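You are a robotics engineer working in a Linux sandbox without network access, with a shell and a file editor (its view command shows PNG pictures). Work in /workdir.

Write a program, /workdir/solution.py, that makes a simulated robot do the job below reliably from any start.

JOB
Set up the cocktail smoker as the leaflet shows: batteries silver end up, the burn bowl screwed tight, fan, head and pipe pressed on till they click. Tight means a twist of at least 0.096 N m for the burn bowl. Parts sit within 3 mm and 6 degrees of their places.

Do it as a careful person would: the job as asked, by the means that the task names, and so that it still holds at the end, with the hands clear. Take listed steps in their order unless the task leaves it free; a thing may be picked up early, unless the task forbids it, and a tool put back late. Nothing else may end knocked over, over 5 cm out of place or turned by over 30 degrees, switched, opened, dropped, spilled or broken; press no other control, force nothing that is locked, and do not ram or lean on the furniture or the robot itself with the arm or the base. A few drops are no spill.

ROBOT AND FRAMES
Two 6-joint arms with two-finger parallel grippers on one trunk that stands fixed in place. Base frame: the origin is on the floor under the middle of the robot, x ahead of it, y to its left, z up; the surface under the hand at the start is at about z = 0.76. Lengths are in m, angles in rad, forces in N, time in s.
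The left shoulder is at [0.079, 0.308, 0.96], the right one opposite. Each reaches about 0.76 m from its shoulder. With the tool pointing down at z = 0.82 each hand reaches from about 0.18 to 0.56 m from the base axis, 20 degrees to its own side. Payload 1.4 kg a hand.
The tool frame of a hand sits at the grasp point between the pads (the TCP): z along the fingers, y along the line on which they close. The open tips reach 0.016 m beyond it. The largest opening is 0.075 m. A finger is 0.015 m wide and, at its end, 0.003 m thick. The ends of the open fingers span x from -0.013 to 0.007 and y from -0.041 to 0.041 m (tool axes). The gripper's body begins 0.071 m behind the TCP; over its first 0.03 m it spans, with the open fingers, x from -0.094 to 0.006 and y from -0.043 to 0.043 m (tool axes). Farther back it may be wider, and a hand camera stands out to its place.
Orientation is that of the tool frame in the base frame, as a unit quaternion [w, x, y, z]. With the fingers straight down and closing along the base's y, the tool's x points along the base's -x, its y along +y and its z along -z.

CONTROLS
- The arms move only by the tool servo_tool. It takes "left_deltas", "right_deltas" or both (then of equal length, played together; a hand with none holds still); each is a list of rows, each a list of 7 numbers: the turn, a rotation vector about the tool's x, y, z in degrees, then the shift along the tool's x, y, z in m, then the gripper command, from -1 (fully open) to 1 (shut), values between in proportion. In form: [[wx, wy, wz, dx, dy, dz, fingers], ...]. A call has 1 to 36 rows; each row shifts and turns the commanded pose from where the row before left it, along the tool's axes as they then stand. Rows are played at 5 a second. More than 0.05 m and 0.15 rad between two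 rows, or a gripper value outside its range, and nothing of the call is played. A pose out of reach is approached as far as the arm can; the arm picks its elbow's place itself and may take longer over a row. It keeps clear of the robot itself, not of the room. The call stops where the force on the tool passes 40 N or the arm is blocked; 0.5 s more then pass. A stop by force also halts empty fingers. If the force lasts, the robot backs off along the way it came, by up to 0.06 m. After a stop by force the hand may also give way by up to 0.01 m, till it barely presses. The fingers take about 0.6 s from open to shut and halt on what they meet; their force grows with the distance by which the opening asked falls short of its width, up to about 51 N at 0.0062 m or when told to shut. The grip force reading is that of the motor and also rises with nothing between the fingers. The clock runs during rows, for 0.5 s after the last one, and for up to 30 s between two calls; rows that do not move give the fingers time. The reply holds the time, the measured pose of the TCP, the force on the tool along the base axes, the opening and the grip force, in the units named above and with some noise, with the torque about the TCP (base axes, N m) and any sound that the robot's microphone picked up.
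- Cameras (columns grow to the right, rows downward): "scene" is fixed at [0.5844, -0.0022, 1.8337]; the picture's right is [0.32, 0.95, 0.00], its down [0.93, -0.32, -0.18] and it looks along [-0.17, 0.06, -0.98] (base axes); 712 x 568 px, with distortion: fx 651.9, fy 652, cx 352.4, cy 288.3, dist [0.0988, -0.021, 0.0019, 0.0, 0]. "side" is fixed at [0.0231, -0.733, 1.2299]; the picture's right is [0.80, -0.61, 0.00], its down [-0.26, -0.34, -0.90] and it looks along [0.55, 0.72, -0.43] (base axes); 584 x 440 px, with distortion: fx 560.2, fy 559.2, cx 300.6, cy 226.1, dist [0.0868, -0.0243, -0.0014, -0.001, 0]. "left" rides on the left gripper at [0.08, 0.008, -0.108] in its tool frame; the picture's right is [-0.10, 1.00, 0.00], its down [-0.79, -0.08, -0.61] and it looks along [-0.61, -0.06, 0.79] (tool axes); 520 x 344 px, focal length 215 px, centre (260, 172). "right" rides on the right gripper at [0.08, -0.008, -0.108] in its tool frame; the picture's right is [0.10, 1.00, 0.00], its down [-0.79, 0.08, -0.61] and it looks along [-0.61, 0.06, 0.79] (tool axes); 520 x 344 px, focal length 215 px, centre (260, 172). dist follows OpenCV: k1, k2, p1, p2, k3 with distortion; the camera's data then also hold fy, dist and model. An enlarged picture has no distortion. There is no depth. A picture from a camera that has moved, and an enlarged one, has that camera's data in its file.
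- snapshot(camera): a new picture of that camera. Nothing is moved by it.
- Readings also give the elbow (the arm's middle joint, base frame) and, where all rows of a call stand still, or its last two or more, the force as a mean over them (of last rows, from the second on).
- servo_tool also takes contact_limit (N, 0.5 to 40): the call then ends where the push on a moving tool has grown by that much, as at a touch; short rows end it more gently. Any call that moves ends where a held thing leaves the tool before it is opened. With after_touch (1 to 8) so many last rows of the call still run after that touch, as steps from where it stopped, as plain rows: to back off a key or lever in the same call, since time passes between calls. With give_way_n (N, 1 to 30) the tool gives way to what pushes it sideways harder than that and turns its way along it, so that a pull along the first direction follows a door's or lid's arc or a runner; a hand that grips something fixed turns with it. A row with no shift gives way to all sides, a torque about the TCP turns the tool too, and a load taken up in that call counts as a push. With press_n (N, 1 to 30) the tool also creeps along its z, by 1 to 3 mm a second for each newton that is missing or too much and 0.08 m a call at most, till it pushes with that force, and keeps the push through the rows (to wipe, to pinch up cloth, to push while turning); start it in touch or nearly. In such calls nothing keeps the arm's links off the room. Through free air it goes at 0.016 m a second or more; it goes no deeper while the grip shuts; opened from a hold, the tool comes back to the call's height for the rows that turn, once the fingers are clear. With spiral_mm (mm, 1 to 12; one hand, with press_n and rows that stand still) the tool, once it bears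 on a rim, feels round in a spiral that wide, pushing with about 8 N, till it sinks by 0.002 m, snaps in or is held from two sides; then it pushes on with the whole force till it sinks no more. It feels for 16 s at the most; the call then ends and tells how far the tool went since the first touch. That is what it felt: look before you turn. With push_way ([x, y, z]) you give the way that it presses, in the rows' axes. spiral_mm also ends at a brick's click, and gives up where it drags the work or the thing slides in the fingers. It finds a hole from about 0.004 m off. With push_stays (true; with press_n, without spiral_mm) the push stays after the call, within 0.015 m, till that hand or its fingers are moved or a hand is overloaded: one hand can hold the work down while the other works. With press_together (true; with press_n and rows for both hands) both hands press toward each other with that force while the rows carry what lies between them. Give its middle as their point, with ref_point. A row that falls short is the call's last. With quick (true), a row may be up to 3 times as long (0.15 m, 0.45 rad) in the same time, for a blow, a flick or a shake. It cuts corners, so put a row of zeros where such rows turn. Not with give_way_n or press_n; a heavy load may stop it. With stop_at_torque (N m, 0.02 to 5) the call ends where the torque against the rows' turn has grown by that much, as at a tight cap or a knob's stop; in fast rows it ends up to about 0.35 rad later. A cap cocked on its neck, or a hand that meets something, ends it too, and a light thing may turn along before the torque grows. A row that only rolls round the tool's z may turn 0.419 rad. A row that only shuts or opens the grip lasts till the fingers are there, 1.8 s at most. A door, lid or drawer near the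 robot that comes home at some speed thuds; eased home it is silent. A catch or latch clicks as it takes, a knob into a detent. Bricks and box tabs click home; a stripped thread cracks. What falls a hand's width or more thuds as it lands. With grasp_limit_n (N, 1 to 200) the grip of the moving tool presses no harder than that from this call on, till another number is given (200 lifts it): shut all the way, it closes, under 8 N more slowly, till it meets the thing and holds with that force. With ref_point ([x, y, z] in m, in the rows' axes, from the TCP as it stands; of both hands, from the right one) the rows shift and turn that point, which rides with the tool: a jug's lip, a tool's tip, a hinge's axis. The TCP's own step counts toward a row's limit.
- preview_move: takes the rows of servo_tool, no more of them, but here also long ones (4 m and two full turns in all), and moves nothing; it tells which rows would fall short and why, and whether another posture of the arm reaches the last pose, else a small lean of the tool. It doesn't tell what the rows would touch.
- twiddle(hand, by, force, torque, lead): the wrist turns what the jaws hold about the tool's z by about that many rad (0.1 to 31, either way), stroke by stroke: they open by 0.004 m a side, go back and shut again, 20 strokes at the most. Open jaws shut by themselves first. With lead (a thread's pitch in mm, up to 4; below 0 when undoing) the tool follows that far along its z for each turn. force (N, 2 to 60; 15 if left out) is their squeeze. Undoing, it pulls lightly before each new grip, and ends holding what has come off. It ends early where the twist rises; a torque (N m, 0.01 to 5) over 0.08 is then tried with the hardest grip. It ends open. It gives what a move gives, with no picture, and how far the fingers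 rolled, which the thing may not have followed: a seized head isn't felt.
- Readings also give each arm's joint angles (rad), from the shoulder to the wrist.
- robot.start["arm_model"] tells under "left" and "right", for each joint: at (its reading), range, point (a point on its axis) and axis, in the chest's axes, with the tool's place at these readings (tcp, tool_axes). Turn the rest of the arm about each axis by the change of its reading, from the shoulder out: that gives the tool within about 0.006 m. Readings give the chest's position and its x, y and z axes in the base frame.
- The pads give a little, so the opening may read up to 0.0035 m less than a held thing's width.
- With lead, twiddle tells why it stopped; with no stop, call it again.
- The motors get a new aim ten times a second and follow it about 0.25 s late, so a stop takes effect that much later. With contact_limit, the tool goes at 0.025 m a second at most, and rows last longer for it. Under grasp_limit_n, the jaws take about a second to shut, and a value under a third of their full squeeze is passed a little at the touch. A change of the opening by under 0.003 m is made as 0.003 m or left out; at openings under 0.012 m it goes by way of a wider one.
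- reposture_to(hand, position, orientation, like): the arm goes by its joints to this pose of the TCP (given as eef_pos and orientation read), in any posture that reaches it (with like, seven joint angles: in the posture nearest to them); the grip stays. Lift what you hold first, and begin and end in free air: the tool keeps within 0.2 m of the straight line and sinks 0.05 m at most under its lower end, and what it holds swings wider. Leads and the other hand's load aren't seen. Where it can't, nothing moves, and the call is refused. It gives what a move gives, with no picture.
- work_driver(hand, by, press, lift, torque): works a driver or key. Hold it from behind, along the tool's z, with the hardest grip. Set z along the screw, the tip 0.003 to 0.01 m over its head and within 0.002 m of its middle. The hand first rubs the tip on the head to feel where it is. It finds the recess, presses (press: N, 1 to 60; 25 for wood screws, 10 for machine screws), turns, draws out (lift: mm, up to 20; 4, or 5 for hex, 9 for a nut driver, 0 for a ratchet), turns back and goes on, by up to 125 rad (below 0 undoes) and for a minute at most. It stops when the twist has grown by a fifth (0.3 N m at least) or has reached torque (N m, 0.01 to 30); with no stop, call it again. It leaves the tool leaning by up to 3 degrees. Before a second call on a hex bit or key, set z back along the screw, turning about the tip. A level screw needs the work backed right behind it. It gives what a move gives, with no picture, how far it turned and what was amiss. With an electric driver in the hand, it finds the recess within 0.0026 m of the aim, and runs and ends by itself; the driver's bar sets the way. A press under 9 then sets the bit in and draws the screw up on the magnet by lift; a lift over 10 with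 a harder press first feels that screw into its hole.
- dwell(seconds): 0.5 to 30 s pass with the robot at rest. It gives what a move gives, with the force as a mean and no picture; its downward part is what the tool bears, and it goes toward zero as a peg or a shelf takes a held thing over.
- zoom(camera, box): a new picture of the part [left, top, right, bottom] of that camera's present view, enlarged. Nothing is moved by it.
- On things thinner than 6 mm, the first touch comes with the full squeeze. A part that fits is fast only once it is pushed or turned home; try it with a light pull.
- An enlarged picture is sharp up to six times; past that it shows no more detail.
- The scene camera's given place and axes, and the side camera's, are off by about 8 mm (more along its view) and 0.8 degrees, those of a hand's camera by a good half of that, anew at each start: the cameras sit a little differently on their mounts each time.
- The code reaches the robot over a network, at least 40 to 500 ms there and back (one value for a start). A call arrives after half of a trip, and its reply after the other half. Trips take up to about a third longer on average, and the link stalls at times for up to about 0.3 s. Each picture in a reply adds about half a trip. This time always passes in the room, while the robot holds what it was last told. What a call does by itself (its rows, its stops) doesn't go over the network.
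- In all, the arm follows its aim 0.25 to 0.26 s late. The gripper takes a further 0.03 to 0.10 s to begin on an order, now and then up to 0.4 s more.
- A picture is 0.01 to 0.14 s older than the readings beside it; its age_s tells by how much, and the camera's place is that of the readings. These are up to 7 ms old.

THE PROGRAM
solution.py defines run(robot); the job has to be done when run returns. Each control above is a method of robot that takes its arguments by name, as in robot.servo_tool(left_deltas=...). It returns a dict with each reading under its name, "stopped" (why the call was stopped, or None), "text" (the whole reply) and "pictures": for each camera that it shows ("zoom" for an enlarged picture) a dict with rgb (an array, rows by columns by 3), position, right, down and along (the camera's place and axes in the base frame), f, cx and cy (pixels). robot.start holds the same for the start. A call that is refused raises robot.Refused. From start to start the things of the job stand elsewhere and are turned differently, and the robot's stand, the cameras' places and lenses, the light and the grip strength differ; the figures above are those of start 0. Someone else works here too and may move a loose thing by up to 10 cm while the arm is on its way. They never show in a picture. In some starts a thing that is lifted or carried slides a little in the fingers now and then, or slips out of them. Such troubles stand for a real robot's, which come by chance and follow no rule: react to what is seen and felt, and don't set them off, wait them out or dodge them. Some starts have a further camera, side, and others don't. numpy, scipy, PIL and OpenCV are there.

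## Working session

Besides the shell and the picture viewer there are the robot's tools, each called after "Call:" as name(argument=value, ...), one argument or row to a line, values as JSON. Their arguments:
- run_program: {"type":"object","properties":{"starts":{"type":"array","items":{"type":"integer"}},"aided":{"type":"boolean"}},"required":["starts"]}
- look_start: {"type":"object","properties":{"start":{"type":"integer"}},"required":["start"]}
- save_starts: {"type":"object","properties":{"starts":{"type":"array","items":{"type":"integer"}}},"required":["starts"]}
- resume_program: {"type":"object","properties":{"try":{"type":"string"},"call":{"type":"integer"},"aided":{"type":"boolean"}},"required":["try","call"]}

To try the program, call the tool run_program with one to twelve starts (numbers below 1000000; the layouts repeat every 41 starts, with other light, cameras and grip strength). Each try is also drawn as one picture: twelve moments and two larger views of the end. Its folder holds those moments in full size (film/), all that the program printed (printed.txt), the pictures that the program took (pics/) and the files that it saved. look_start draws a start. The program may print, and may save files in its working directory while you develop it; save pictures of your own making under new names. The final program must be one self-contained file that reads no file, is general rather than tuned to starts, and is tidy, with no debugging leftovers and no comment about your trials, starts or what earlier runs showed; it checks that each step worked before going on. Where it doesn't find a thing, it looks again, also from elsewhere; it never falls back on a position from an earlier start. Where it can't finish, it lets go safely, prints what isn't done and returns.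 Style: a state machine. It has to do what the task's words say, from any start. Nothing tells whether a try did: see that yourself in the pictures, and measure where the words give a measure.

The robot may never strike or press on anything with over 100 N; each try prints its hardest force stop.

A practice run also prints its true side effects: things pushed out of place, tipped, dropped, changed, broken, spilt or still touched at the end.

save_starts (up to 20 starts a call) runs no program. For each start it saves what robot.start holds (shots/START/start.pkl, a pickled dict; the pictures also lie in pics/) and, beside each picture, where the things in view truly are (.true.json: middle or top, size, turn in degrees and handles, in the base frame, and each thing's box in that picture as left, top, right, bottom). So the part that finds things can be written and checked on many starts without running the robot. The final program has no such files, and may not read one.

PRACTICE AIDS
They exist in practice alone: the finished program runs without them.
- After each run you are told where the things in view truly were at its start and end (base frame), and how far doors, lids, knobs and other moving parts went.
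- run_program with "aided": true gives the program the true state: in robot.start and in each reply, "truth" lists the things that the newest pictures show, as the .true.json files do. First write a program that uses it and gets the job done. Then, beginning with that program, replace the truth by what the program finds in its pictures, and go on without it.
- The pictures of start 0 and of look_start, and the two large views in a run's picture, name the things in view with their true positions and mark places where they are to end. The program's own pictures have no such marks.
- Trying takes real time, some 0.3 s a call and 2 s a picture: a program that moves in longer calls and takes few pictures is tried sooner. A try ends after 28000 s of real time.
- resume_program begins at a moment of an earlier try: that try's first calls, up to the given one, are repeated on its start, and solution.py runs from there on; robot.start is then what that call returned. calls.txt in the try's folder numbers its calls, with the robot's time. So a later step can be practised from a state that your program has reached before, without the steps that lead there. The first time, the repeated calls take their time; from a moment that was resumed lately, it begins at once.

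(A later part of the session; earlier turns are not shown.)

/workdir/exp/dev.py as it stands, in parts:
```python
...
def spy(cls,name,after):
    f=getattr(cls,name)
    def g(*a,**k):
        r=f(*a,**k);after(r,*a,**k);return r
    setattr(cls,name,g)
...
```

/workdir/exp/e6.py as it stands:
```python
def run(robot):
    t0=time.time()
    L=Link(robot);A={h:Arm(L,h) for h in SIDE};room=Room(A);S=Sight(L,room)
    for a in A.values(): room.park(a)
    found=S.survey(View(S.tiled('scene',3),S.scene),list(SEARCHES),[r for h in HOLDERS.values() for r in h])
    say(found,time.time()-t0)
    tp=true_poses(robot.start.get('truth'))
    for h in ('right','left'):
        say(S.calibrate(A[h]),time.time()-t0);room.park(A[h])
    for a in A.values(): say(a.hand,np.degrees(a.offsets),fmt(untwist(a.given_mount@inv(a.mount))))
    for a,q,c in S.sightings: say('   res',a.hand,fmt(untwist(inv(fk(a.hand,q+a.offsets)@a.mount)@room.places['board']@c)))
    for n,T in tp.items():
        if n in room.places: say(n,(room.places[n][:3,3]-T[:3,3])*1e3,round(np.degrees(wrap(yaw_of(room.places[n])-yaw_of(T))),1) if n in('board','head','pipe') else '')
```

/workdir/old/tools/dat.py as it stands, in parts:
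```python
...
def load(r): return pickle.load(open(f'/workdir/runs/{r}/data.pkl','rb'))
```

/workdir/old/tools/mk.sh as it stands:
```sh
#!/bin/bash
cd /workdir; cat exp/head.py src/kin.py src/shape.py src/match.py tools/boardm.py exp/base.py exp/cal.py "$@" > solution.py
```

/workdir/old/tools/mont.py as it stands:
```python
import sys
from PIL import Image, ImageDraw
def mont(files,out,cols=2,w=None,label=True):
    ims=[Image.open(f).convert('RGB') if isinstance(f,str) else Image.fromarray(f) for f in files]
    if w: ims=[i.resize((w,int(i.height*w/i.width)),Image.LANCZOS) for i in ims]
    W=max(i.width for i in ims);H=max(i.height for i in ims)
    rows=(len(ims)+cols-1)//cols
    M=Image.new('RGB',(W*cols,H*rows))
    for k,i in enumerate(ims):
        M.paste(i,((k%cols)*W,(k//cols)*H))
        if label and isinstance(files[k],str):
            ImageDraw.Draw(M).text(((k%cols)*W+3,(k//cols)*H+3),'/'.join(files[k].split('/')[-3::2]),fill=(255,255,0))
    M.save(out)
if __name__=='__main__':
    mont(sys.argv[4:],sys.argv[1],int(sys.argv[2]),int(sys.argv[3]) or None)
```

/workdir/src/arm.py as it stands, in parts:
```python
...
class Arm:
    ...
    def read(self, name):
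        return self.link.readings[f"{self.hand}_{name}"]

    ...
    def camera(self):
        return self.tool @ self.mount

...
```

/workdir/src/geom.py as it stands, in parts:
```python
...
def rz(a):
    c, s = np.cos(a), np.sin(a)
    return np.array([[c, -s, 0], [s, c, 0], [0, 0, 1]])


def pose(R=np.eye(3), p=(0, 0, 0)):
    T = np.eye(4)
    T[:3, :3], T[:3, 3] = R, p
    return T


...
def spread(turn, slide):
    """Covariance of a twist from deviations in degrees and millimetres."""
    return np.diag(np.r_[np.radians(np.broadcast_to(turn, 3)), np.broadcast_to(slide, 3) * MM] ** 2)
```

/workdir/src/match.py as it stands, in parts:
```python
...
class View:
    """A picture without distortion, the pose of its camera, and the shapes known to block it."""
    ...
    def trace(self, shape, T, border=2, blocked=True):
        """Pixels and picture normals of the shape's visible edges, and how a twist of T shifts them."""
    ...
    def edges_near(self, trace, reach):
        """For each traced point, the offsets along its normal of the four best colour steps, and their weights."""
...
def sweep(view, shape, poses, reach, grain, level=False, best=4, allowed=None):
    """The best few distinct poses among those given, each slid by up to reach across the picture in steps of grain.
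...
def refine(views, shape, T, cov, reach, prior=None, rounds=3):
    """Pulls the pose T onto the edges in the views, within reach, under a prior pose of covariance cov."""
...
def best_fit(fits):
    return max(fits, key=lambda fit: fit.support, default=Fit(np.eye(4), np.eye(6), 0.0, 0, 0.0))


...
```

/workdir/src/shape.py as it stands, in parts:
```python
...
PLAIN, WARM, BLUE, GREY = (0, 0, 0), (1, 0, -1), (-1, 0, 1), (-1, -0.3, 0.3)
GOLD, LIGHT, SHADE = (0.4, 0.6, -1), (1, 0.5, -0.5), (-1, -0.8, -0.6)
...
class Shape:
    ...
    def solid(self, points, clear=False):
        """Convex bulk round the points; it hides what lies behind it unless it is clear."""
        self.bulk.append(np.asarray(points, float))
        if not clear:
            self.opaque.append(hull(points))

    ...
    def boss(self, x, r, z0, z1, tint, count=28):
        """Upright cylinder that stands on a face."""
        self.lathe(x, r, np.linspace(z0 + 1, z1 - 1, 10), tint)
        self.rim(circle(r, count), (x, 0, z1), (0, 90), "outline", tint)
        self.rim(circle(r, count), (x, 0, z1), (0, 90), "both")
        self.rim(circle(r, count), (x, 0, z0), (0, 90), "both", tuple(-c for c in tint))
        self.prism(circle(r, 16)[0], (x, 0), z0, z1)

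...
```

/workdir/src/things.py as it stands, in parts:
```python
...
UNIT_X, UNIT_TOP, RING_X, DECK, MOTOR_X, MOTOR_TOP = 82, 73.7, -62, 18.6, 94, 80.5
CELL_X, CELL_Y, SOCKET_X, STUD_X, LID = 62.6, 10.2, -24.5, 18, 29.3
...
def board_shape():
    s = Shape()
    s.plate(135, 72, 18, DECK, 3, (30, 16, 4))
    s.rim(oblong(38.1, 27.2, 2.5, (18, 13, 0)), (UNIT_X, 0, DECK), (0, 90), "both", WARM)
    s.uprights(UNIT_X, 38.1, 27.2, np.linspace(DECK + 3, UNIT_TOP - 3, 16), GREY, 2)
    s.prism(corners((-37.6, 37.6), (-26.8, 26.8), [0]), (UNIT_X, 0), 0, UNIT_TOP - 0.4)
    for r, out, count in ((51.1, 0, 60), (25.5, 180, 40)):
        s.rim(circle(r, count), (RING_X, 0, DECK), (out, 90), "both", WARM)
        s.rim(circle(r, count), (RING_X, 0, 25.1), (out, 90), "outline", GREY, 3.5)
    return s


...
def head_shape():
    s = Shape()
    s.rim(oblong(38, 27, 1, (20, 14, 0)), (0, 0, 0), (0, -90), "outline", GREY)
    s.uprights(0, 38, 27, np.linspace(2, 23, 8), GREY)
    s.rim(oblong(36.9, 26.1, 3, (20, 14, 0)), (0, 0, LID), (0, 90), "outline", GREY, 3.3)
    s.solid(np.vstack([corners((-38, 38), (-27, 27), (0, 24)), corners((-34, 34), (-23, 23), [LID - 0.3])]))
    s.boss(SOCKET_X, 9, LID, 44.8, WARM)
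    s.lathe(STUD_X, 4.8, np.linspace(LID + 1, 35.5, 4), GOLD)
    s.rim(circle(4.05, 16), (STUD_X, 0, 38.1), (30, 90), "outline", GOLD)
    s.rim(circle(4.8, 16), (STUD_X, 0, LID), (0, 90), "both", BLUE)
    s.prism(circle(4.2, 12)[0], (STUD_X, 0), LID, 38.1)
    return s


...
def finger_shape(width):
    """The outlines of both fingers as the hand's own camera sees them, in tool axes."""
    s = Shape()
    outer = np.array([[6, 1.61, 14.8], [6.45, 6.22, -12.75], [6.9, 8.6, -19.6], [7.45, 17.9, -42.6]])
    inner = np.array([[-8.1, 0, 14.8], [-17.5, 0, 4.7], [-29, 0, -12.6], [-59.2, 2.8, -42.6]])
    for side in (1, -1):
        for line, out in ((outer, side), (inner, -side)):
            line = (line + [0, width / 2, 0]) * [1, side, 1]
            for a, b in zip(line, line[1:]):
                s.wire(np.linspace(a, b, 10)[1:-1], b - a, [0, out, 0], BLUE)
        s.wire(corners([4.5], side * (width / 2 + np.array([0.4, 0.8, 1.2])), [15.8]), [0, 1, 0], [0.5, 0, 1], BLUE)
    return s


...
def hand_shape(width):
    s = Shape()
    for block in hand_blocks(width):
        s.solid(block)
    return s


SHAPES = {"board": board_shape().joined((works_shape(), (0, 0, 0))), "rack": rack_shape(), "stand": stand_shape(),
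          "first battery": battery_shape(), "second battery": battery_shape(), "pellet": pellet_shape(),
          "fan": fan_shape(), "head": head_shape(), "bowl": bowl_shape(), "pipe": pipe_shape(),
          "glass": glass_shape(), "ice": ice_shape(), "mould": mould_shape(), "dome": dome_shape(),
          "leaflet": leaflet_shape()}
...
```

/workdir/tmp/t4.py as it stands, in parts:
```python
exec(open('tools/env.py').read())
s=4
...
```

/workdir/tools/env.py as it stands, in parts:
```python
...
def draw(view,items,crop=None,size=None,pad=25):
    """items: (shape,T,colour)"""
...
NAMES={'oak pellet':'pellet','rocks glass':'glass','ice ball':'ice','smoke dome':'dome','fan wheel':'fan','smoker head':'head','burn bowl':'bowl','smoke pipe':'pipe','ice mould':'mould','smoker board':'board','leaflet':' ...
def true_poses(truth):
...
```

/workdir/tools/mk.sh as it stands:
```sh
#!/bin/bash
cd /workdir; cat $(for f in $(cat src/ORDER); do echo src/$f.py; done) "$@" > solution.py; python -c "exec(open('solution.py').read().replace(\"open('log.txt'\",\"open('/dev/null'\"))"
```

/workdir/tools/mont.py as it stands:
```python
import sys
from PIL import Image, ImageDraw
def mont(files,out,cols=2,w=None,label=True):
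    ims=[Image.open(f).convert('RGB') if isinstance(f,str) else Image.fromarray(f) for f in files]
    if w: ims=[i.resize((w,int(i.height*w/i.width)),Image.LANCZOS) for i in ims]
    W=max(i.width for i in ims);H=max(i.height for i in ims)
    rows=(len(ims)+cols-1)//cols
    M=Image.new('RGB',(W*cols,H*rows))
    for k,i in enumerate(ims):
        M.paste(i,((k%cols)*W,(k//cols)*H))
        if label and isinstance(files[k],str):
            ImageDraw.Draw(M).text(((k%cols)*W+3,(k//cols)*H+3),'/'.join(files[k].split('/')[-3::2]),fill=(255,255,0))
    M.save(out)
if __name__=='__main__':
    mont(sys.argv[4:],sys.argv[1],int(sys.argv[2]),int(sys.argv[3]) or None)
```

Call:
run_program(
  starts=[0,2],
  aided=true,
)

```text
start 0: the program ran to its end; ended at 90 s after 83 calls; force stops 0; side effects: none; picture: runs/010_start0/film.png
truly, at the start (base frame, m): battery middle [0.517, -0.176, 0.799], turned -90.0 degrees; battery middle [0.516, -0.228, 0.799], turned -90.0 degrees; oak pellet middle [0.516, -0.28, 0.789], turned -90.0 degrees; rocks glass middle [0.466, 0.255, 0.792], turned -93.0 degrees; ice ball middle [0.486, 0.369, 0.783], turned -103.0 degrees; smoke dome middle [0.651, 0.307, 0.825], turned -105.0 degrees; fan wheel middle [0.439, -0.176, 0.767], turned -88.0 degrees; smoker head middle [0.402, -0.26, 0.782], turned -96.0 degrees; burn bowl middle [0.377, -0.368, 0.773], turned -105.0 degrees; smoke pipe middle [0.623, -0.338, 0.815], turned 72.0 degrees; parts holder middle [0.516, -0.228, 0.774], turned -90.0 degrees; ice mould middle [0.486, 0.369, 0.765], turned -103.0 degrees; smoker board middle [0.546, 0.009, 0.806], turned -94.0 degrees; parts holder middle [0.623, -0.339, 0.791], turned -108.0 degrees
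truly, at the end (base frame, m): battery middle [0.517, -0.176, 0.799], turned -90.0 degrees; battery middle [0.516, -0.228, 0.799], turned -90.0 degrees; oak pellet middle [0.516, -0.28, 0.789], turned -90.0 degrees; rocks glass middle [0.466, 0.255, 0.792], turned -93.0 degrees; ice ball middle [0.486, 0.369, 0.783], turned -103.0 degrees; smoke dome middle [0.651, 0.307, 0.825], turned -105.0 degrees; fan wheel middle [0.439, -0.176, 0.767], turned -88.0 degrees; smoker head middle [0.402, -0.26, 0.782], turned -96.0 degrees; burn bowl middle [0.377, -0.368, 0.773], turned -105.0 degrees; smoke pipe middle [0.623, -0.338, 0.815], turned 72.0 degrees; saucer middle [0.171, -0.816, 0.93], turned 176.0 degrees; shot glass middle [-0.014, -0.813, 0.95], turned 176.0 degrees; ice mould middle [0.486, 0.369, 0.765], turned -103.0 degrees

start 2: the program ran to its end; ended at 83 s after 78 calls; force stops 0; side effects: none; picture: runs/010_start2/film.png
truly, at the start (base frame, m): battery middle [0.518, -0.104, 0.799], turned -74.0 degrees; battery middle [0.532, -0.154, 0.799], turned -74.0 degrees; oak pellet middle [0.546, -0.204, 0.789], turned -74.0 degrees; rocks glass middle [0.337, 0.311, 0.792], turned -90.0 degrees; ice ball middle [0.464, 0.449, 0.783], turned -121.0 degrees; smoke dome middle [0.519, 0.323, 0.825], turned -80.0 degrees; fan wheel middle [0.385, -0.079, 0.767], turned -57.0 degrees; smoker head middle [0.421, -0.212, 0.782], turned -61.0 degrees; burn bowl middle [0.484, -0.287, 0.773], turned -99.0 degrees; smoke pipe middle [0.637, -0.21, 0.815], turned 88.0 degrees; saucer middle [0.276, -0.767, 0.93], turned -175.0 degrees; smoker board middle [0.519, 0.107, 0.806], turned -85.0 degrees; top left island unit drawer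 middle [0.031, -0.714, 0.783], slid to 0.0 (shut 0.0, open 0.475); hibiscus bottle middle [0.577, -0.619, 0.793], turned 8.0 degrees; parts holder middle [0.532, -0.154, 0.774], turned -74.0 degrees; leaflet middle [0.692, 0.114, 0.905], turned -84.0 degrees
truly, at the end (base frame, m): battery middle [0.518, -0.104, 0.799], turned -74.0 degrees; battery middle [0.532, -0.154, 0.799], turned -74.0 degrees; oak pellet middle [0.546, -0.204, 0.789], turned -74.0 degrees; rocks glass middle [0.337, 0.311, 0.792], turned -90.0 degrees; ice ball middle [0.464, 0.449, 0.783], turned -121.0 degrees; smoke dome middle [0.519, 0.323, 0.825], turned -80.0 degrees; fan wheel middle [0.385, -0.079, 0.767], turned -57.0 degrees; smoker head middle [0.421, -0.212, 0.782], turned -61.0 degrees; burn bowl middle [0.484, -0.287, 0.773], turned -99.0 degrees; smoke pipe middle [0.637, -0.21, 0.815], turned 88.0 degrees; saucer middle [0.276, -0.767, 0.93], turned -175.0 degrees; shot glass middle [0.093, -0.792, 0.95], turned -175.0 degrees; ice mould middle [0.464, 0.449, 0.765], turned -121.0 degrees; top left island unit drawer middle [0.031, -0.714, 0.783], slid to 0.0 (shut 0.0, open 0.475)
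truly, parts that move: top left island unit drawer slides from 0 (shut) to 475 (open) mm: 0 at the start, 0 to 0 on the way, 0 at the end
```

```bash
cd /workdir && cat runs/010_start0/log.txt; cat runs/010_start2/log.txt
```

```text
['board', 'rack', 'stand', 'head', 'fan', 'bowl', 'mould', 'dome', 'glass'] 27.390462636947632
  board right 0.00 0 [0.0 0.0 0.0 deg | 0.0 0.0 0.0 mm]
  board right 0.00 0 [0.0 0.0 0.0 deg | 0.0 0.0 0.0 mm]
  board right 0.00 0 [0.0 0.0 0.0 deg | 0.0 0.0 0.0 mm]
  board right 0.00 0 [0.0 0.0 0.0 deg | 0.0 0.0 0.0 mm]
  board right 0.00 0 [0.0 0.0 0.0 deg | 0.0 0.0 0.0 mm]
  board right 0.00 0 [0.0 0.0 0.0 deg | 0.0 0.0 0.0 mm]
  board right 0.00 0 [0.0 0.0 0.0 deg | 0.0 0.0 0.0 mm]
  fingers right 0.62 504 [-0.0 -0.4 -0.1 deg | 4.2 -6.1 -3.5 mm] sd [0.1 0.1 0.1 deg | 0.1 0.0 0.1 mm]
False 63.50418400764465
  board left 0.00 0 [0.0 0.0 0.0 deg | 0.0 0.0 0.0 mm]
  board left 0.00 0 [0.0 0.0 0.0 deg | 0.0 0.0 0.0 mm]
  board left 0.00 0 [0.0 0.0 0.0 deg | 0.0 0.0 0.0 mm]
  board left 0.00 0 [0.0 0.0 0.0 deg | 0.0 0.0 0.0 mm]
  board left 0.00 0 [0.0 0.0 0.0 deg | 0.0 0.0 0.0 mm]
  board left 0.00 0 [0.0 0.0 0.0 deg | 0.0 0.0 0.0 mm]
  board left 0.00 0 [0.0 0.0 0.0 deg | 0.0 0.0 0.0 mm]
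  fingers left 0.71 525 [0.4 -0.7 -0.2 deg | -0.5 1.4 -4.0 mm] sd [0.1 0.1 0.1 deg | 0.1 0.0 0.1 mm]
False 93.9972128868103
left [0. 0. 0. 0. 0. 0.] [0.4 -0.7 -0.2 deg | -0.5 1.4 -4.0 mm]
right [0. 0. 0. 0. 0. 0.] [-0.0 -0.4 -0.1 deg | 4.2 -6.1 -3.5 mm]
first battery [-10.64  -6.28   0.  ] 
second battery [-10.18  -6.28   0.  ] 
pellet [-10.71  -6.27   0.  ] 
glass [-6.56 -4.55  0.  ] 
ice [-5.75 -4.83  0.  ] 
dome [-6.03 -6.98  0.  ] 
fan [-9.6  -4.36  0.  ] 
head [-11.07  -4.82   0.  ] -0.9
bowl [-11.5   -4.75   0.  ] 
pipe [-11.42  -6.99   0.  ] -0.1
mould [-5.75 -4.83  0.  ] 
board [-8.19 -5.82  0.  ] -0.5
['board', 'rack', 'stand', 'head', 'fan', 'bowl', 'mould', 'dome', 'glass'] 27.239171266555786
  board right 0.00 0 [0.0 0.0 0.0 deg | 0.0 0.0 0.0 mm]
  board right 0.00 0 [0.0 0.0 0.0 deg | 0.0 0.0 0.0 mm]
  board right 0.00 0 [0.0 0.0 0.0 deg | 0.0 0.0 0.0 mm]
  board right 0.00 0 [0.0 0.0 0.0 deg | 0.0 0.0 0.0 mm]
  board right 0.00 0 [0.0 0.0 0.0 deg | 0.0 0.0 0.0 mm]
  board right 0.00 0 [0.0 0.0 0.0 deg | 0.0 0.0 0.0 mm]
  fingers right 0.48 456 [-0.9 0.1 -0.2 deg | 1.1 0.3 -2.9 mm] sd [0.1 0.1 0.1 deg | 0.1 0.0 0.1 mm]
False 57.695993423461914
  board left 0.00 0 [0.0 0.0 0.0 deg | 0.0 0.0 0.0 mm]
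  board left 0.00 0 [0.0 0.0 0.0 deg | 0.0 0.0 0.0 mm]
  board left 0.00 0 [0.0 0.0 0.0 deg | 0.0 0.0 0.0 mm]
  board left 0.00 0 [0.0 0.0 0.0 deg | 0.0 0.0 0.0 mm]
  board left 0.00 0 [0.0 0.0 0.0 deg | 0.0 0.0 0.0 mm]
  board left 0.00 0 [0.0 0.0 0.0 deg | 0.0 0.0 0.0 mm]
  board left 0.00 0 [0.0 0.0 0.0 deg | 0.0 0.0 0.0 mm]
  fingers left 0.63 525 [0.5 0.2 0.6 deg | 2.8 -3.3 -4.1 mm] sd [0.1 0.1 0.1 deg | 0.1 0.0 0.1 mm]
False 87.42822480201721
left [0. 0. 0. 0. 0. 0.] [0.5 0.2 0.6 deg | 2.8 -3.3 -4.1 mm]
right [0. 0. 0. 0. 0. 0.] [-0.9 0.1 -0.2 deg | 1.1 0.3 -2.9 mm]
first battery [-10.75   0.65   0.  ] 
second battery [-10.13   0.75   0.  ] 
pellet [-9.51  0.85  0.  ] 
glass [-10.03  -0.46   0.  ] 
ice [-11.26  -1.09   0.  ] 
dome [-11.37  -0.85   0.  ] 
fan [-9.56  0.28  0.  ] 
head [-9.01  0.25  0.  ] 0.6
bowl [-9.56  0.71  0.  ] 
pipe [-10.71   0.46   0.  ] -0.1
board [-8.97 -0.34  0.  ] -0.3
```

```bash
cd /workdir && python - <<'E'
s=open('src/things.py').read()
s=s.replace("""        s.solid(block)
""","""        s.solid(block, clear=block[:, 0].max() > 50)
""")
open('src/things.py','w').write(s)
s=open('exp/dev.py').read()
s+='''VIEWS=[]
def keep(tag,views,**k):
    VIEWS.append(dict(tag=tag,views=[dict(rgb=np.uint8(v.rgb),f=v.f,cx=v.centre[0]+.5,cy=v.centre[1]+.5,camera=v.camera.copy(),blockers=[(next((n for n,x in SHAPES.items() if x is s),None) or round(2*s.bulk[0][:,1].min()),T) for s,T in v.blockers]) for v in views],**k))
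def save(): pickle.dump(VIEWS,open('views.pkl','wb'))
spy(Sight,'fit_fingers',lambda r,s,arm,v:keep('fingers',v,fits=[(arm.width,r.pose)]))
spy(Sight,'fit_board',lambda r,s,arm,reach:keep('board',r[1],fits=[('board',r[0].pose)]))
'''
open('exp/dev.py','w').write(s)
open('exp/e6.py','a').write("    save()\n")
open('tools/env.py','a').write('''def load(run):
    out=pickle.load(open(f'/workdir/runs/{run}/views.pkl','rb'))
    for e in out:
        vs=[]
        for p in e['views']:
            v=View(p,p['camera']);v.blockers=[(SHAPES[n] if n in SHAPES else hand_shape(n),T) for n,T in p['blockers']];vs.append(v)
        e['views']=vs
    return out
def show(entries,out='tmp/a.png',cols=3,size=520,pick=None):
    ims=[]
    for e in entries:
        for k,v in enumerate(e['views']):
            if pick is None or k in pick:
                im=draw(v,[(SHAPES[n] if n in SHAPES else finger_shape(n),T,c) for (n,T),c in zip(e['fits'],[(255,0,255),(0,255,0),(0,255,255)])],None,size)
                im=np.ascontiguousarray(im[::-1,::-1]);cv2.putText(im,e['tag'],(3,14),0,.5,(255,255,0),1);ims.append(im)
    mont(ims,out,cols)
''')
E
tools/mk.sh exp/dev.py exp/e6.py
```

```text
(no output)
```

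Call:
run_program(
  starts=[2],
  aided=true,
)

```text
start 2: the program ran to its end; ended at 83 s after 68 calls; force stops 0; side effects: none; picture: runs/011_start2/film.png
truly, at the start (base frame, m): battery middle [0.518, -0.104, 0.799], turned -74.0 degrees; battery middle [0.532, -0.154, 0.799], turned -74.0 degrees; oak pellet middle [0.546, -0.204, 0.789], turned -74.0 degrees; rocks glass middle [0.337, 0.311, 0.792], turned -90.0 degrees; ice ball middle [0.464, 0.449, 0.783], turned -121.0 degrees; smoke dome middle [0.519, 0.323, 0.825], turned -80.0 degrees; fan wheel middle [0.385, -0.079, 0.767], turned -57.0 degrees; smoker head middle [0.421, -0.212, 0.782], turned -61.0 degrees; burn bowl middle [0.484, -0.287, 0.773], turned -99.0 degrees; smoke pipe middle [0.637, -0.21, 0.815], turned 88.0 degrees; saucer middle [0.276, -0.767, 0.93], turned -175.0 degrees; smoker board middle [0.519, 0.107, 0.806], turned -85.0 degrees; top left island unit drawer middle [0.031, -0.714, 0.783], slid to 0.0 (shut 0.0, open 0.475); hibiscus bottle middle [0.577, -0.619, 0.793], turned 8.0 degrees; parts holder middle [0.532, -0.154, 0.774], turned -74.0 degrees; leaflet middle [0.692, 0.114, 0.905], turned -84.0 degrees
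truly, at the end (base frame, m): battery middle [0.518, -0.104, 0.799], turned -74.0 degrees; battery middle [0.532, -0.154, 0.799], turned -74.0 degrees; oak pellet middle [0.546, -0.204, 0.789], turned -74.0 degrees; rocks glass middle [0.337, 0.311, 0.792], turned -90.0 degrees; ice ball middle [0.464, 0.449, 0.783], turned -121.0 degrees; smoke dome middle [0.519, 0.323, 0.825], turned -80.0 degrees; fan wheel middle [0.385, -0.079, 0.767], turned -57.0 degrees; smoker head middle [0.421, -0.212, 0.782], turned -61.0 degrees; burn bowl middle [0.484, -0.287, 0.773], turned -99.0 degrees; smoke pipe middle [0.637, -0.21, 0.815], turned 88.0 degrees; saucer middle [0.276, -0.767, 0.93], turned -175.0 degrees; shot glass middle [0.093, -0.792, 0.95], turned -175.0 degrees; ice mould middle [0.464, 0.449, 0.765], turned -121.0 degrees; top left island unit drawer middle [0.031, -0.714, 0.783], slid to 0.0 (shut 0.0, open 0.475)
truly, parts that move: top left island unit drawer slides from 0 (shut) to 475 (open) mm: 0 at the start, 0 to 0 on the way, 0 at the end
```

```bash
cd /workdir && cat runs/011_start2/log.txt; python -c "
exec(open('tools/env.py').read())
E=load('011_start2');show([e for e in E if e['tag']=='fingers'][:1]+[e for e in E if e['tag']=='board'][3:4],cols=3,size=560)"
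```

```text
['board', 'rack', 'stand', 'head', 'fan', 'bowl', 'mould', 'dome', 'glass'] 25.73520064353943
  board right 0.67 560 [0.5 1.8 0.6 deg | -11.5 10.3 9.1 mm]
  board right 0.78 820 [-0.5 -0.2 -0.4 deg | 1.8 -0.7 -0.5 mm]
  board right 0.72 639 [-0.1 0.1 0.1 deg | -1.4 -0.1 1.7 mm]
  board right 0.72 780 [0.1 -0.1 -0.4 deg | 1.5 1.9 1.6 mm]
  board right 0.71 422 [-0.4 0.0 0.0 deg | -0.1 -0.4 -2.3 mm]
  fingers right 0.49 382 [-0.9 0.0 -0.1 deg | 1.1 0.3 -2.9 mm] sd [0.1 0.1 0.1 deg | 0.1 0.0 0.2 mm]
True 59.497217893600464
  board left 0.59 373 [1.1 -3.6 -1.6 deg | 22.1 0.5 6.3 mm]
  board left 0.71 647 [-0.1 -2.3 -0.9 deg | 19.7 -3.5 7.9 mm]
  board left 0.68 699 [0.5 0.0 -0.0 deg | -6.6 0.4 -0.6 mm]
  board left 0.71 662 [0.1 -0.0 0.1 deg | 0.7 -0.4 0.7 mm]
  board left 0.67 257 [-0.4 -0.0 -0.2 deg | 0.8 -2.5 -2.1 mm]
  board left 0.72 446 [-0.1 -0.1 -0.2 deg | 0.5 0.8 -1.0 mm]
  fingers left 0.62 452 [0.5 -0.1 0.4 deg | 2.8 -3.3 -4.3 mm] sd [0.1 0.1 0.1 deg | 0.1 0.0 0.1 mm]
True 93.2538731098175
left [ 0.21  0.43 -0.08  0.96  1.91  0.15] [0.3 0.1 0.4 deg | 2.7 -3.4 -4.3 mm]
right [-0.07  0.62 -0.43  1.34  0.54 -0.23] [-0.7 0.2 -0.1 deg | 1.0 0.3 -2.8 mm]
   res right [0.1 -0.1 0.2 deg | -0.6 1.2 -0.6 mm]
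   res right [0.1 0.3 -0.1 deg | -1.1 -0.1 -0.5 mm]
   res right [-0.2 0.0 0.1 deg | 1.0 -0.7 0.5 mm]
   res right [0.1 0.4 -0.0 deg | 0.1 -1.7 0.1 mm]
   res right [-0.2 -0.1 -0.1 deg | 0.9 0.0 -1.5 mm]
   res left [-0.1 -0.1 0.0 deg | 0.0 -1.0 0.2 mm]
   res left [0.1 -0.2 -0.1 deg | 0.4 0.9 -0.3 mm]
   res left [0.1 -0.3 -0.0 deg | 1.3 -1.0 -0.3 mm]
   res left [-0.3 0.1 -0.1 deg | 0.1 0.4 -0.0 mm]
   res left [-0.2 0.2 -0.1 deg | -1.5 -0.1 -0.7 mm]
first battery [-0.53  1.78  0.  ] 
second battery [0.28 1.94 0.  ] 
pellet [1.1  2.09 0.  ] 
glass [-1.44 -0.04  0.  ] 
ice [-3.2  -0.18  0.  ] 
dome [-2.82  0.28  0.  ] 
fan [0.57 0.89 0.  ] 
head [1.64 1.   0.  ] 0.8
bowl [1.37 1.71 0.  ] 
pipe [-0.08  2.06  0.  ] 0.1
board [0.43 0.8  0.  ] -0.0
```

View /workdir/tmp/a.png

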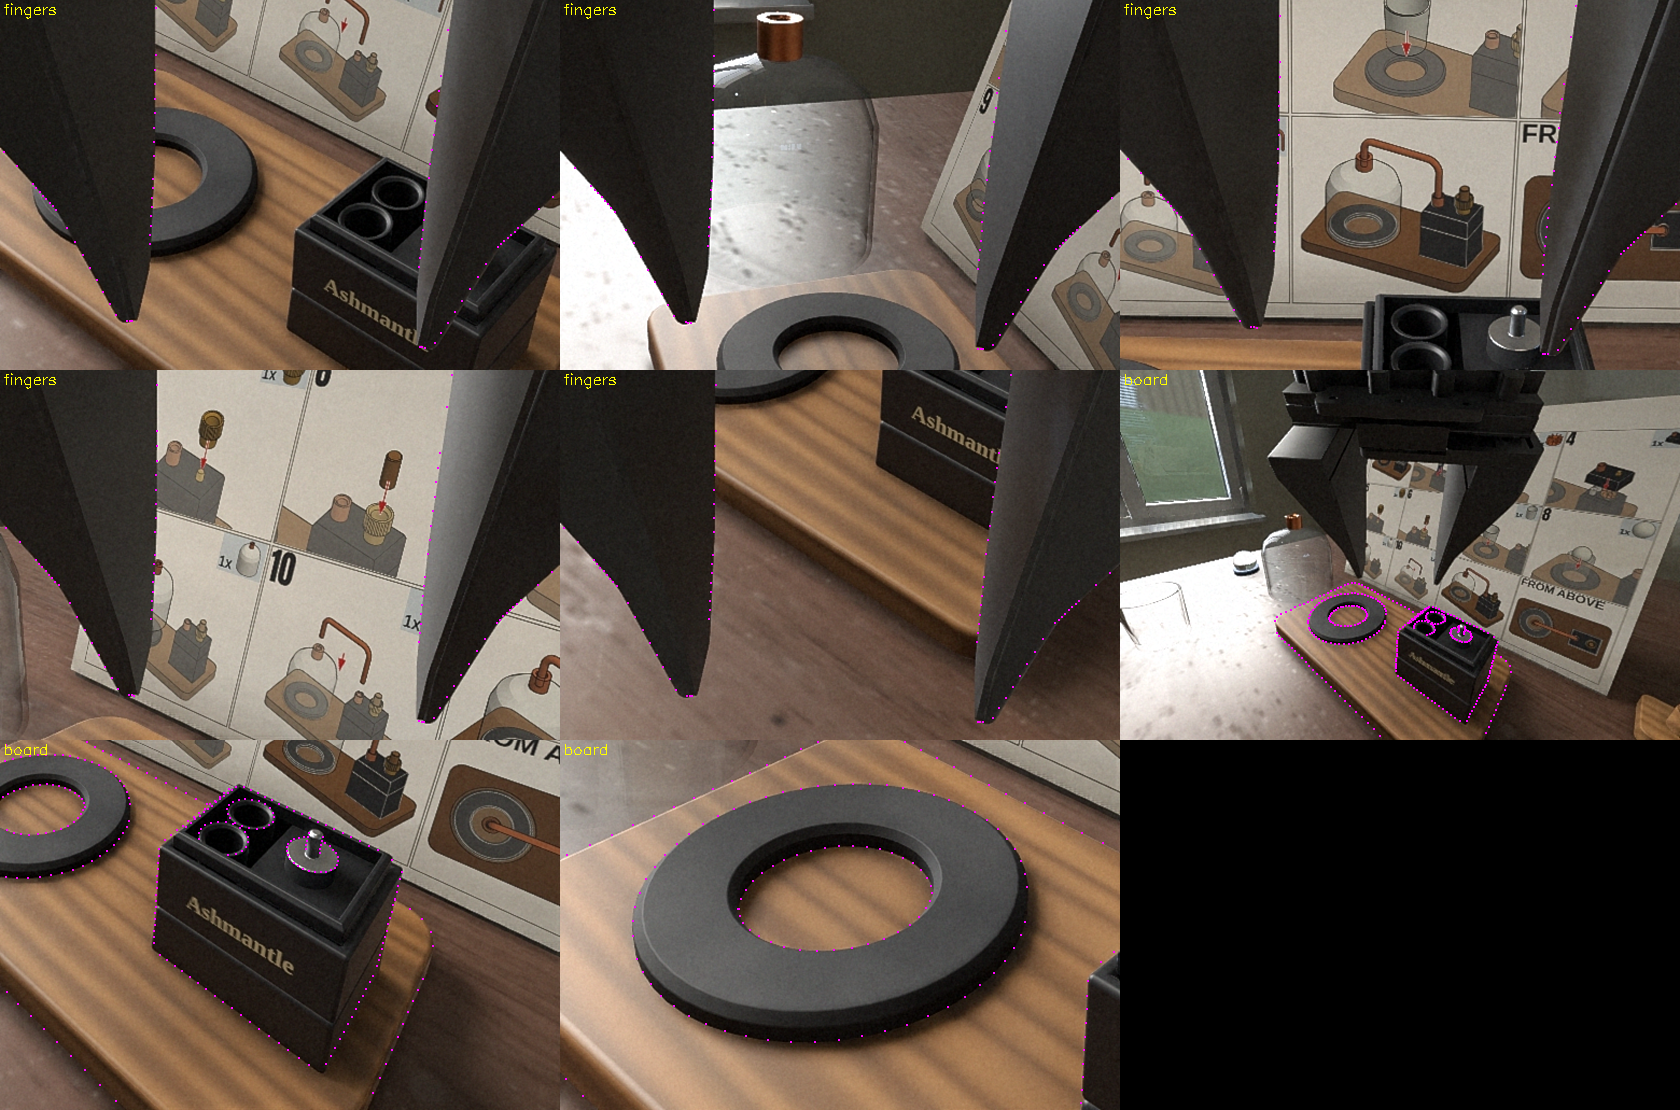

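```bash
cd /workdir && cat >> tools/env.py <<'E'
def per_edge(pairs,shape,label=''):
    """pairs: (view,T)"""
    import copy
    for k,e in enumerate(shape.edges):
        s=copy.copy(shape);s.edges=[e];sup=[];off=[];sup0=[]
        for v,T in pairs:
            b=v.blockers;v.blockers=[x for x in b if x[0] is not shape];t=v.trace(s,T);v.blockers=b
            if not len(t.pixels): continue
            o,w=v.edges_near(t,5);l=np.minimum(w*2,1)*np.exp(-.5*(o/1.2)**2);sup+=list(l.max(1))
            j=(w*np.exp(-.5*(o/3)**2)).argmax(1);i=np.arange(len(j));ok=w[i,j]>.2;off+=list((o[i,j]/t.scale*1e3)[ok])
            o,w=v.edges_near(t._replace(tints=t.tints*0),5);sup0+=list((np.minimum(w*2,1)*np.exp(-.5*(o/1.2)**2)).max(1))
        p=e[0](np.array([100,-200,200.]))[0]
        if sup: print(label,k,'z %.1f..%.1f x %.0f..%.0f'%(p[:,2].min(),p[:,2].max(),p[:,0].min(),p[:,0].max()),e[1],'n',len(sup),'sup %.2f plain %.2f'%(np.mean(sup),np.mean(sup0)),'off',np.percentile(off,[25,50,75]) if off else '')
E
python -c "
exec(open('tools/env.py').read())
E=load('011_start2')
per_edge([(v,e['fits'][0][1]) for e in E if e['tag']=='board' for v in e['views'][1:]],SHAPES['board'])
for e in E:
  if e['tag']=='fingers': print(e['fits'][0][0]);per_edge([(v,e['fits'][0][1]) for v in e['views']],finger_shape(e['fits'][0][0]))
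"; grep -n "" old/tools/boardm.py | head -50
```

```text
 0 z 15.7..18.3 x -134..135 (1, 0, -1) n 346 sup 0.86 plain 0.89 off [-0.15 -0.05  0.04]
 1 z 0.9..2.3 x -134..134 (1, 0, -1) n 138 sup 0.76 plain 0.80 off [-0.25 -0.    0.07]
 2 z 18.6..18.6 x 44..120 (1, 0, -1) n 275 sup 0.25 plain 0.87 off [-0.07  0.03  0.09]
 3 z 21.6..70.7 x 120..120 (-1, -0.3, 0.3) n 48 sup 0.75 plain 0.77 off [-0.07  0.11  0.5 ]
 4 z 21.6..70.7 x 120..120 (-1, -0.3, 0.3) n 96 sup 0.73 plain 0.77 off [-0.09  0.01  0.32]
 5 z 21.6..70.7 x 44..44 (-1, -0.3, 0.3) n 64 sup 0.79 plain 0.80 off [-0.11 -0.01  0.31]
 6 z 21.6..70.7 x 44..44 (-1, -0.3, 0.3) n 124 sup 0.82 plain 0.83 off [-0.09  0.01  0.13]
 7 z 18.6..18.6 x -113..-11 (1, 0, -1) n 300 sup 0.29 plain 0.94 off [-0.04  0.04  0.63]
 8 z 22.1..24.6 x -112..-12 (-1, -0.3, 0.3) n 382 sup 0.93 plain 0.93 off [-0.03  0.05  0.13]
 9 z 18.6..18.6 x -87..-37 (1, 0, -1) n 236 sup 0.23 plain 0.89 off [0.14 1.47 1.79]
 10 z 21.8..24.4 x -88..-36 (-1, -0.3, 0.3) n 230 sup 0.89 plain 0.90 off [-0.11 -0.02  0.1 ]
 11 z 72.0..73.4 x 44..120 (-1, -0.3, 0.3) n 141 sup 0.60 plain 0.65 off [-0.59 -0.3  -0.04]
 12 z 79.5..79.5 x 50..114 (-1, -0.3, 0.3) n 233 sup 0.67 plain 0.72 off [-0.39  0.1   0.33]
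 13 z 80.5..80.5 x 85..103 (0, 0, 0) n 165 sup 0.91 plain 0.91 off [-0.05  0.04  0.16]
 14 z 82.0..89.0 x 92..96 (0, 0, 0) n 65 sup 0.83 plain 0.83 off [-0.24 -0.07  0.04]
 15 z 76.4..76.4 x 53..72 (1, 1, 1) n 170 sup 0.88 plain 0.89 off [-0.14  0.01  0.11]
 16 z 76.4..76.4 x 53..72 (1, 1, 1) n 142 sup 0.81 plain 0.82 off [-0.23 -0.03  0.11]
44.1
 0 z -9.7..11.7 x 6..6 (-1, 0, 1) n 40 sup 0.57 plain 0.91 off [0.07 0.07 0.09]
 1 z -18.8..-13.5 x 6..7 (-1, 0, 1) n 40 sup 0.35 plain 0.98 off [-0.02  0.06  0.44]
 2 z -40.0..-22.2 x 7..7 (-1, 0, 1) n 9 sup 0.50 plain 0.97 off [-0.05 -0.04  0.08]
 3 z 5.8..13.7 x -16..-9 (-1, 0, 1) n 40 sup 0.39 plain 0.91 off [0.04 0.08 0.08]
 4 z -10.7..2.8 x -28..-19 (-1, 0, 1) n 40 sup 0.48 plain 0.90 off [-0.13 -0.02  0.09]
 5 z -39.3..-15.9 x -56..-32 (-1, 0, 1) n 5 sup 0.18 plain 0.67 off [0.5 0.5 0.5]
 6 z 15.8..15.8 x 4..4 (-1, 0, 1) n 15 sup 0.49 plain 0.72 off [-0.15  0.05  0.27]
 7 z -9.7..11.7 x 6..6 (-1, 0, 1) n 40 sup 0.30 plain 0.48 off [-0.02  0.09  0.33]
 8 z -18.8..-13.5 x 6..7 (-1, 0, 1) n 40 sup 0.49 plain 0.89 off [-0.03  0.08  0.13]
 9 z -40.0..-22.2 x 7..7 (-1, 0, 1) n 10 sup 0.56 plain 0.80 off [-0.11 -0.07  0.01]
 10 z 5.8..13.7 x -16..-9 (-1, 0, 1) n 40 sup 0.51 plain 0.76 off [0.06 0.1  0.22]
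 11 z -10.7..2.8 x -28..-19 (-1, 0, 1) n 40 sup 0.77 plain 0.85 off [-0.09  0.02  0.12]
 12 z -39.3..-15.9 x -56..-32 (-1, 0, 1) n 8 sup 0.58 plain 0.83 off [-0.16 -0.16 -0.09]
 13 z 15.8..15.8 x 4..4 (-1, 0, 1) n 15 sup 0.42 plain 0.63 off [-0.29 -0.13  0.03]
44.1
 0 z -9.7..11.7 x 6..6 (-1, 0, 1) n 48 sup 0.45 plain 0.56 off [0.04 0.22 0.29]
 1 z -18.8..-13.5 x 6..7 (-1, 0, 1) n 48 sup 0.73 plain 0.85 off [-0.08 -0.02  0.09]
 2 z -40.0..-22.2 x 7..7 (-1, 0, 1) n 15 sup 0.66 plain 0.75 off [-0.14 -0.05  0.09]
 3 z 5.8..13.7 x -16..-9 (-1, 0, 1) n 48 sup 0.48 plain 0.88 off [0.09 0.11 0.15]
 4 z -10.7..2.8 x -28..-19 (-1, 0, 1) n 48 sup 0.41 plain 0.75 off [-0.11  0.01  0.13]
 5 z -39.3..-15.9 x -56..-32 (-1, 0, 1) n 6 sup 0.22 plain 0.44 off [-0.05  0.07  0.2 ]
 6 z 15.8..15.8 x 4..4 (-1, 0, 1) n 18 sup 0.45 plain 0.61 off [-0.25  0.    0.1 ]
 7 z -9.7..11.7 x 6..6 (-1, 0, 1) n 48 sup 0.73 plain 0.85 off [0.02 0.07 0.11]
 8 z -18.8..-13.5 x 6..7 (-1, 0, 1) n 48 sup 0.73 plain 0.84 off [-0.1   0.01  0.08]
 9 z -40.0..-22.2 x 7..7 (-1, 0, 1) n 5 sup 0.65 plain 0.87 off [-0.01  0.01  0.01]
 10 z 5.8..13.7 x -16..-9 (-1, 0, 1) n 48 sup 0.89 plain 0.92 off [0.03 0.06 0.09]
 11 z -10.7..2.8 x -28..-19 (-1, 0, 1) n 48 sup 0.68 plain 0.84 off [-0.04  0.02  0.07]
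 12 z -39.3..-15.9 x -56..-32 (-1, 0, 1) n 6 sup 0.51 plain 0.82 off [-0.13 -0.11  0.1 ]
 13 z 15.8..15.8 x 4..4 (-1, 0, 1) n 18 sup 0.53 plain 0.55 off [-0.32 -0.26  0.05]
1:mm=1e-3
2:BD=dict(uy=0,my=0,ry=0,bot=0,a=135,b=72,corner=17.6,top=18,fil=1.8,ux=81.8,ua=38.1,ub=27.2,sh=74.5,uf=1.2,lip=78.4,lipa=32.9,lipb=21.4,mx=93.6,mr=9.28,mtop=80.4,sr=2.5,stop=91.5,rx=-63.2,ro=51.5,ri=25.8,rtop=24.2,rc=3,bx=62,by=10.5,br=9.5,btop=76)
3:def board(d):
4:    g=type('g',(),{k:v*mm for k,v in d.items()})
5:    D=(-1,-.3,.3);s=Shape(under=(1,0,-1),board=(1,0,-1),foot=D,shoulder=D,upright=D,lip=D,ring=D,hole=D)
6:    loop=rounded_rect(g.a,g.b,g.corner,(30,16,4))
7:    s.rim(loop,[0,0,g.top],0,90,'outline',g.fil,'board')
8:    s.rim(loop,[0,0,g.bot],0,-90,'outline',g.fil,'under')
9:    s.prism(rounded_rect(g.a-1*mm,g.b-1*mm,g.corner,(2,2,2))[0],(0,0),g.bot+2*mm,g.top-1.5*mm)
10:    u=(g.ux,g.uy)
11:    loop=rounded_rect(g.ua,g.ub,g.uf+.5*mm,(18,13,0))
12:    s.rim(loop,[*u,g.top],0,90,'both',0,'foot')
13:    s.rim(loop,[*u,g.sh],0,90,'outline',g.uf,'shoulder')
14:    s.uprights(u,g.ua,g.ub,g.top+3*mm,g.sh-3*mm,16,g.uf,'upright')
15:    box=lambda a,b:np.array([[a,b,0],[a,-b,0],[-a,b,0],[-a,-b,0]])
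16:    s.prism(box(g.ua-.4*mm,g.ub-.4*mm),u,0,g.sh-.4*mm)
17:    s.rim(rounded_rect(g.lipa,g.lipb,mm,(18,13,0)),[*u,g.lip],20,90,'outline',0,'lip')
18:    s.prism(box(g.lipa,g.lipb),u,0,g.lip-1*mm)
19:    m=(g.mx,g.my)
20:    s.rim(circle(g.mr,28),[*m,g.mtop],0,90,'any',0,'motor')
21:    s.prism(circle(g.mr,12)[0],m,0,g.mtop)
22:    s.lathe(m,g.sr,np.linspace(g.mtop+1.5*mm,g.stop-1.5*mm,5),tag='shaft')
23:    s.rim(circle(g.sr,8),[*m,g.stop],0,90,'outline',.8*mm,'shaft')
24:    s.prism(circle(g.sr,8)[0],m,0,g.stop-.5*mm)
25:    r=(g.rx,g.ry)
26:    s.rim(circle(g.ro,60),[*r,g.top],0,90,'both',0,'ring')
27:    s.rim(circle(g.ro,60),[*r,g.rtop],0,90,'outline',g.rc,'ring')
28:    s.rim(circle(g.ri,40),[*r,g.top],180,90,'both',0,'hole')
29:    s.rim(circle(g.ri,40),[*r,g.rtop],180,90,'outline',g.rc,'hole')
30:    return s
31:
32:def fingers(w):
33:    s=Shape()
34:    secs=[(16,-8,7,3.5),(8,-14,8,6),(-25,-36,10,17),(-48,-55,13,32),(-75,-70,16,60)]
35:    for sy in(1,-1):
36:        for A,B in zip(secs,secs[1:]):
37:            s.solid(np.array([[x,sy*(w/2/mm+y),z] for z,x0,x1,t in(A,B) for x in(x0,x1) for y in(0,t)])*mm)
38:    s.solid(np.array([[x,y,z] for x in(-94,16) for y in(-60,60) for z in(-62,-110)])*mm)
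39:    return s
40:def handview(p):
41:    v=View(p)
42:    if p['cam'] in SIDE: v.blockers=[(fingers(p['read'][p['cam']+'_grip_width']),read_pose(p['read'],p['cam']))]
43:    return v
```

```bash
cd /workdir && python - <<'E'
s=open('src/things.py').read()
s=s.replace('(UNIT_X, 0, DECK), (0, 90), "both", WARM)','(UNIT_X, 0, DECK), (0, 90), "both", GREY)').replace('(out, 90), "both", WARM)','(out, 90), "both", GREY)').replace('(STUD_X, 0, LID), (0, 90), "both", BLUE)','(STUD_X, 0, LID), (0, 90), "both", GOLD)')
s=s.replace("[0, out, 0], BLUE)","[0, out, 0])").replace("[0.5, 0, 1], BLUE)","[0.5, 0, 1])")
open('src/things.py','w').write(s)
s=open('src/shape.py').read()
s=s.replace('"both", tuple(-c for c in tint))','"both", tint)')
open('src/shape.py','w').write(s)
E
cat > tmp/t5.py <<'E'
exec(open('tools/env.py').read())
P={}
for s in (0,2,5,9):
    log,pics,truth=pickle.load(open(f'runs/006_start{s}/data.pkl','rb'));tp=true_poses(truth)
    if s==0: print([(p['cam'],p['tag']) for p in pics if 'camera' in p and not p['tag'].startswith('cal')])
    for p in pics:
        n={'battery':'first battery'}.get(p['tag'],NAMES.get(p['tag'],p['tag']))
        if 'camera' not in p or n not in SHAPES or n not in tp: continue
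        v=View(p,p['camera']);v.blockers=[(hand_shape(75),p['tool'])]+[(SHAPES[k],T) for k,T in tp.items() if k!='leaflet']
        sh=SHAPES[n];T=tp[n]
        c=sweep(v,sh,[T@pose(rz(a)) for a in ((0,.2,.4) if n=='fan' else (0,))],.015,.0008)
        f=best_fit([refine([v],sh,S,spread((1,1,8),(5,5,5)),.002,rounds=4) for S in c])
        P.setdefault(n,[]).append((v,f.pose,f.support))
for n,l in P.items():
    print(n,' '.join('%.2f'%x[2] for x in l))
    if len(sys.argv)>1 and n in sys.argv: per_edge([x[:2] for x in l if x[2]>.4],SHAPES[n])
E
python tmp/t5.py
```

```text
[('right', 'fing'), ('right', 'fing'), ('right', 'fing'), ('right', 'fing'), ('right', 'fing'), ('right', 'fing'), ('right', 'fing'), ('right', 'fing'), ('right', 'battery'), ('right', 'battery'), ('right', 'battery'), ('right', 'battery'), ('right', 'battery'), ('right', 'oak pellet'), ('right', 'oak pellet'), ('right', 'oak pellet'), ('right', 'oak pellet'), ('right', 'oak pellet'), ('right', 'fan wheel'), ('right', 'fan wheel'), ('right', 'fan wheel'), ('right', 'fan wheel'), ('right', 'fan wheel'), ('right', 'smoker head'), ('right', 'smoker head'), ('right', 'smoker head'), ('right', 'smoker head'), ('right', 'smoker head'), ('right', 'burn bowl'), ('right', 'burn bowl'), ('right', 'burn bowl'), ('right', 'burn bowl'), ('right', 'burn bowl'), ('right', 'smoke pipe'), ('right', 'smoke pipe'), ('right', 'smoke pipe'), ('right', 'smoke pipe'), ('right', 'unit'), ('right', 'unit'), ('right', 'unit'), ('right', 'unit'), ('left', 'fing'), ('left', 'fing'), ('left', 'fing'), ('left', 'fing'), ('left', 'fing'), ('left', 'fing'), ('left', 'fing'), ('left', 'fing'), ('left', 'rocks glass'), ('left', 'rocks glass'), ('left', 'rocks glass'), ('left', 'rocks glass'), ('left', 'rocks glass'), ('left', 'ice ball'),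 ('left', 'ice ball'), ('left', 'ice ball'), ('left', 'ice ball'), ('left', 'ice ball'), ('left', 'smoke dome'), ('left', 'smoke dome'), ('left', 'knob'), ('left', 'knob')]
first battery 0.90 0.87 0.83 0.88 0.86 0.86 0.86 0.86 0.87 0.83 0.86 0.86 0.89 0.88 0.86 0.87 0.89 0.91
pellet 0.89 0.91 0.91 0.93 0.88 0.91 0.96 0.88 0.81 0.91 0.87 0.85 0.86 0.90 0.85 0.90 0.91 0.87 0.84
fan 0.86 0.86 0.80 0.86 0.88 0.85 0.88 0.85 0.85 0.87 0.84 0.87 0.84 0.89 0.86 0.88 0.89 0.87 0.90 0.84
head 0.81 0.91 0.84 0.82 0.77 0.81 0.87 0.91 0.72 0.76 0.85 0.90 0.88 0.87 0.81 0.86 0.88 0.89 0.92 0.82
bowl 0.83 0.83 0.84 0.87 0.88 0.78 0.79 0.82 0.85 0.87 0.78 0.83 0.81 0.85 0.86 0.04 0.07 0.08 0.17 0.23
pipe 0.80 0.79 0.77 0.79 0.75 0.80 0.76 0.79 0.78 0.85 0.75 0.80
glass 0.82 0.87 0.92 0.86 0.79 0.78 0.86 0.87 0.87 0.82 0.91 0.90 0.88 0.83 0.82 0.89 0.92 0.91 0.86
ice 0.95 0.91 0.94 0.93 0.76 0.95 0.97 0.93 0.78 0.80 0.96 0.87 0.94 0.93 0.88 0.94 0.88 0.94 0.94 0.92
dome 0.79 0.73 0.84 0.86 0.79 0.68 0.83 0.84 0.77 0.71 0.86 0.81 0.82 0.74
```

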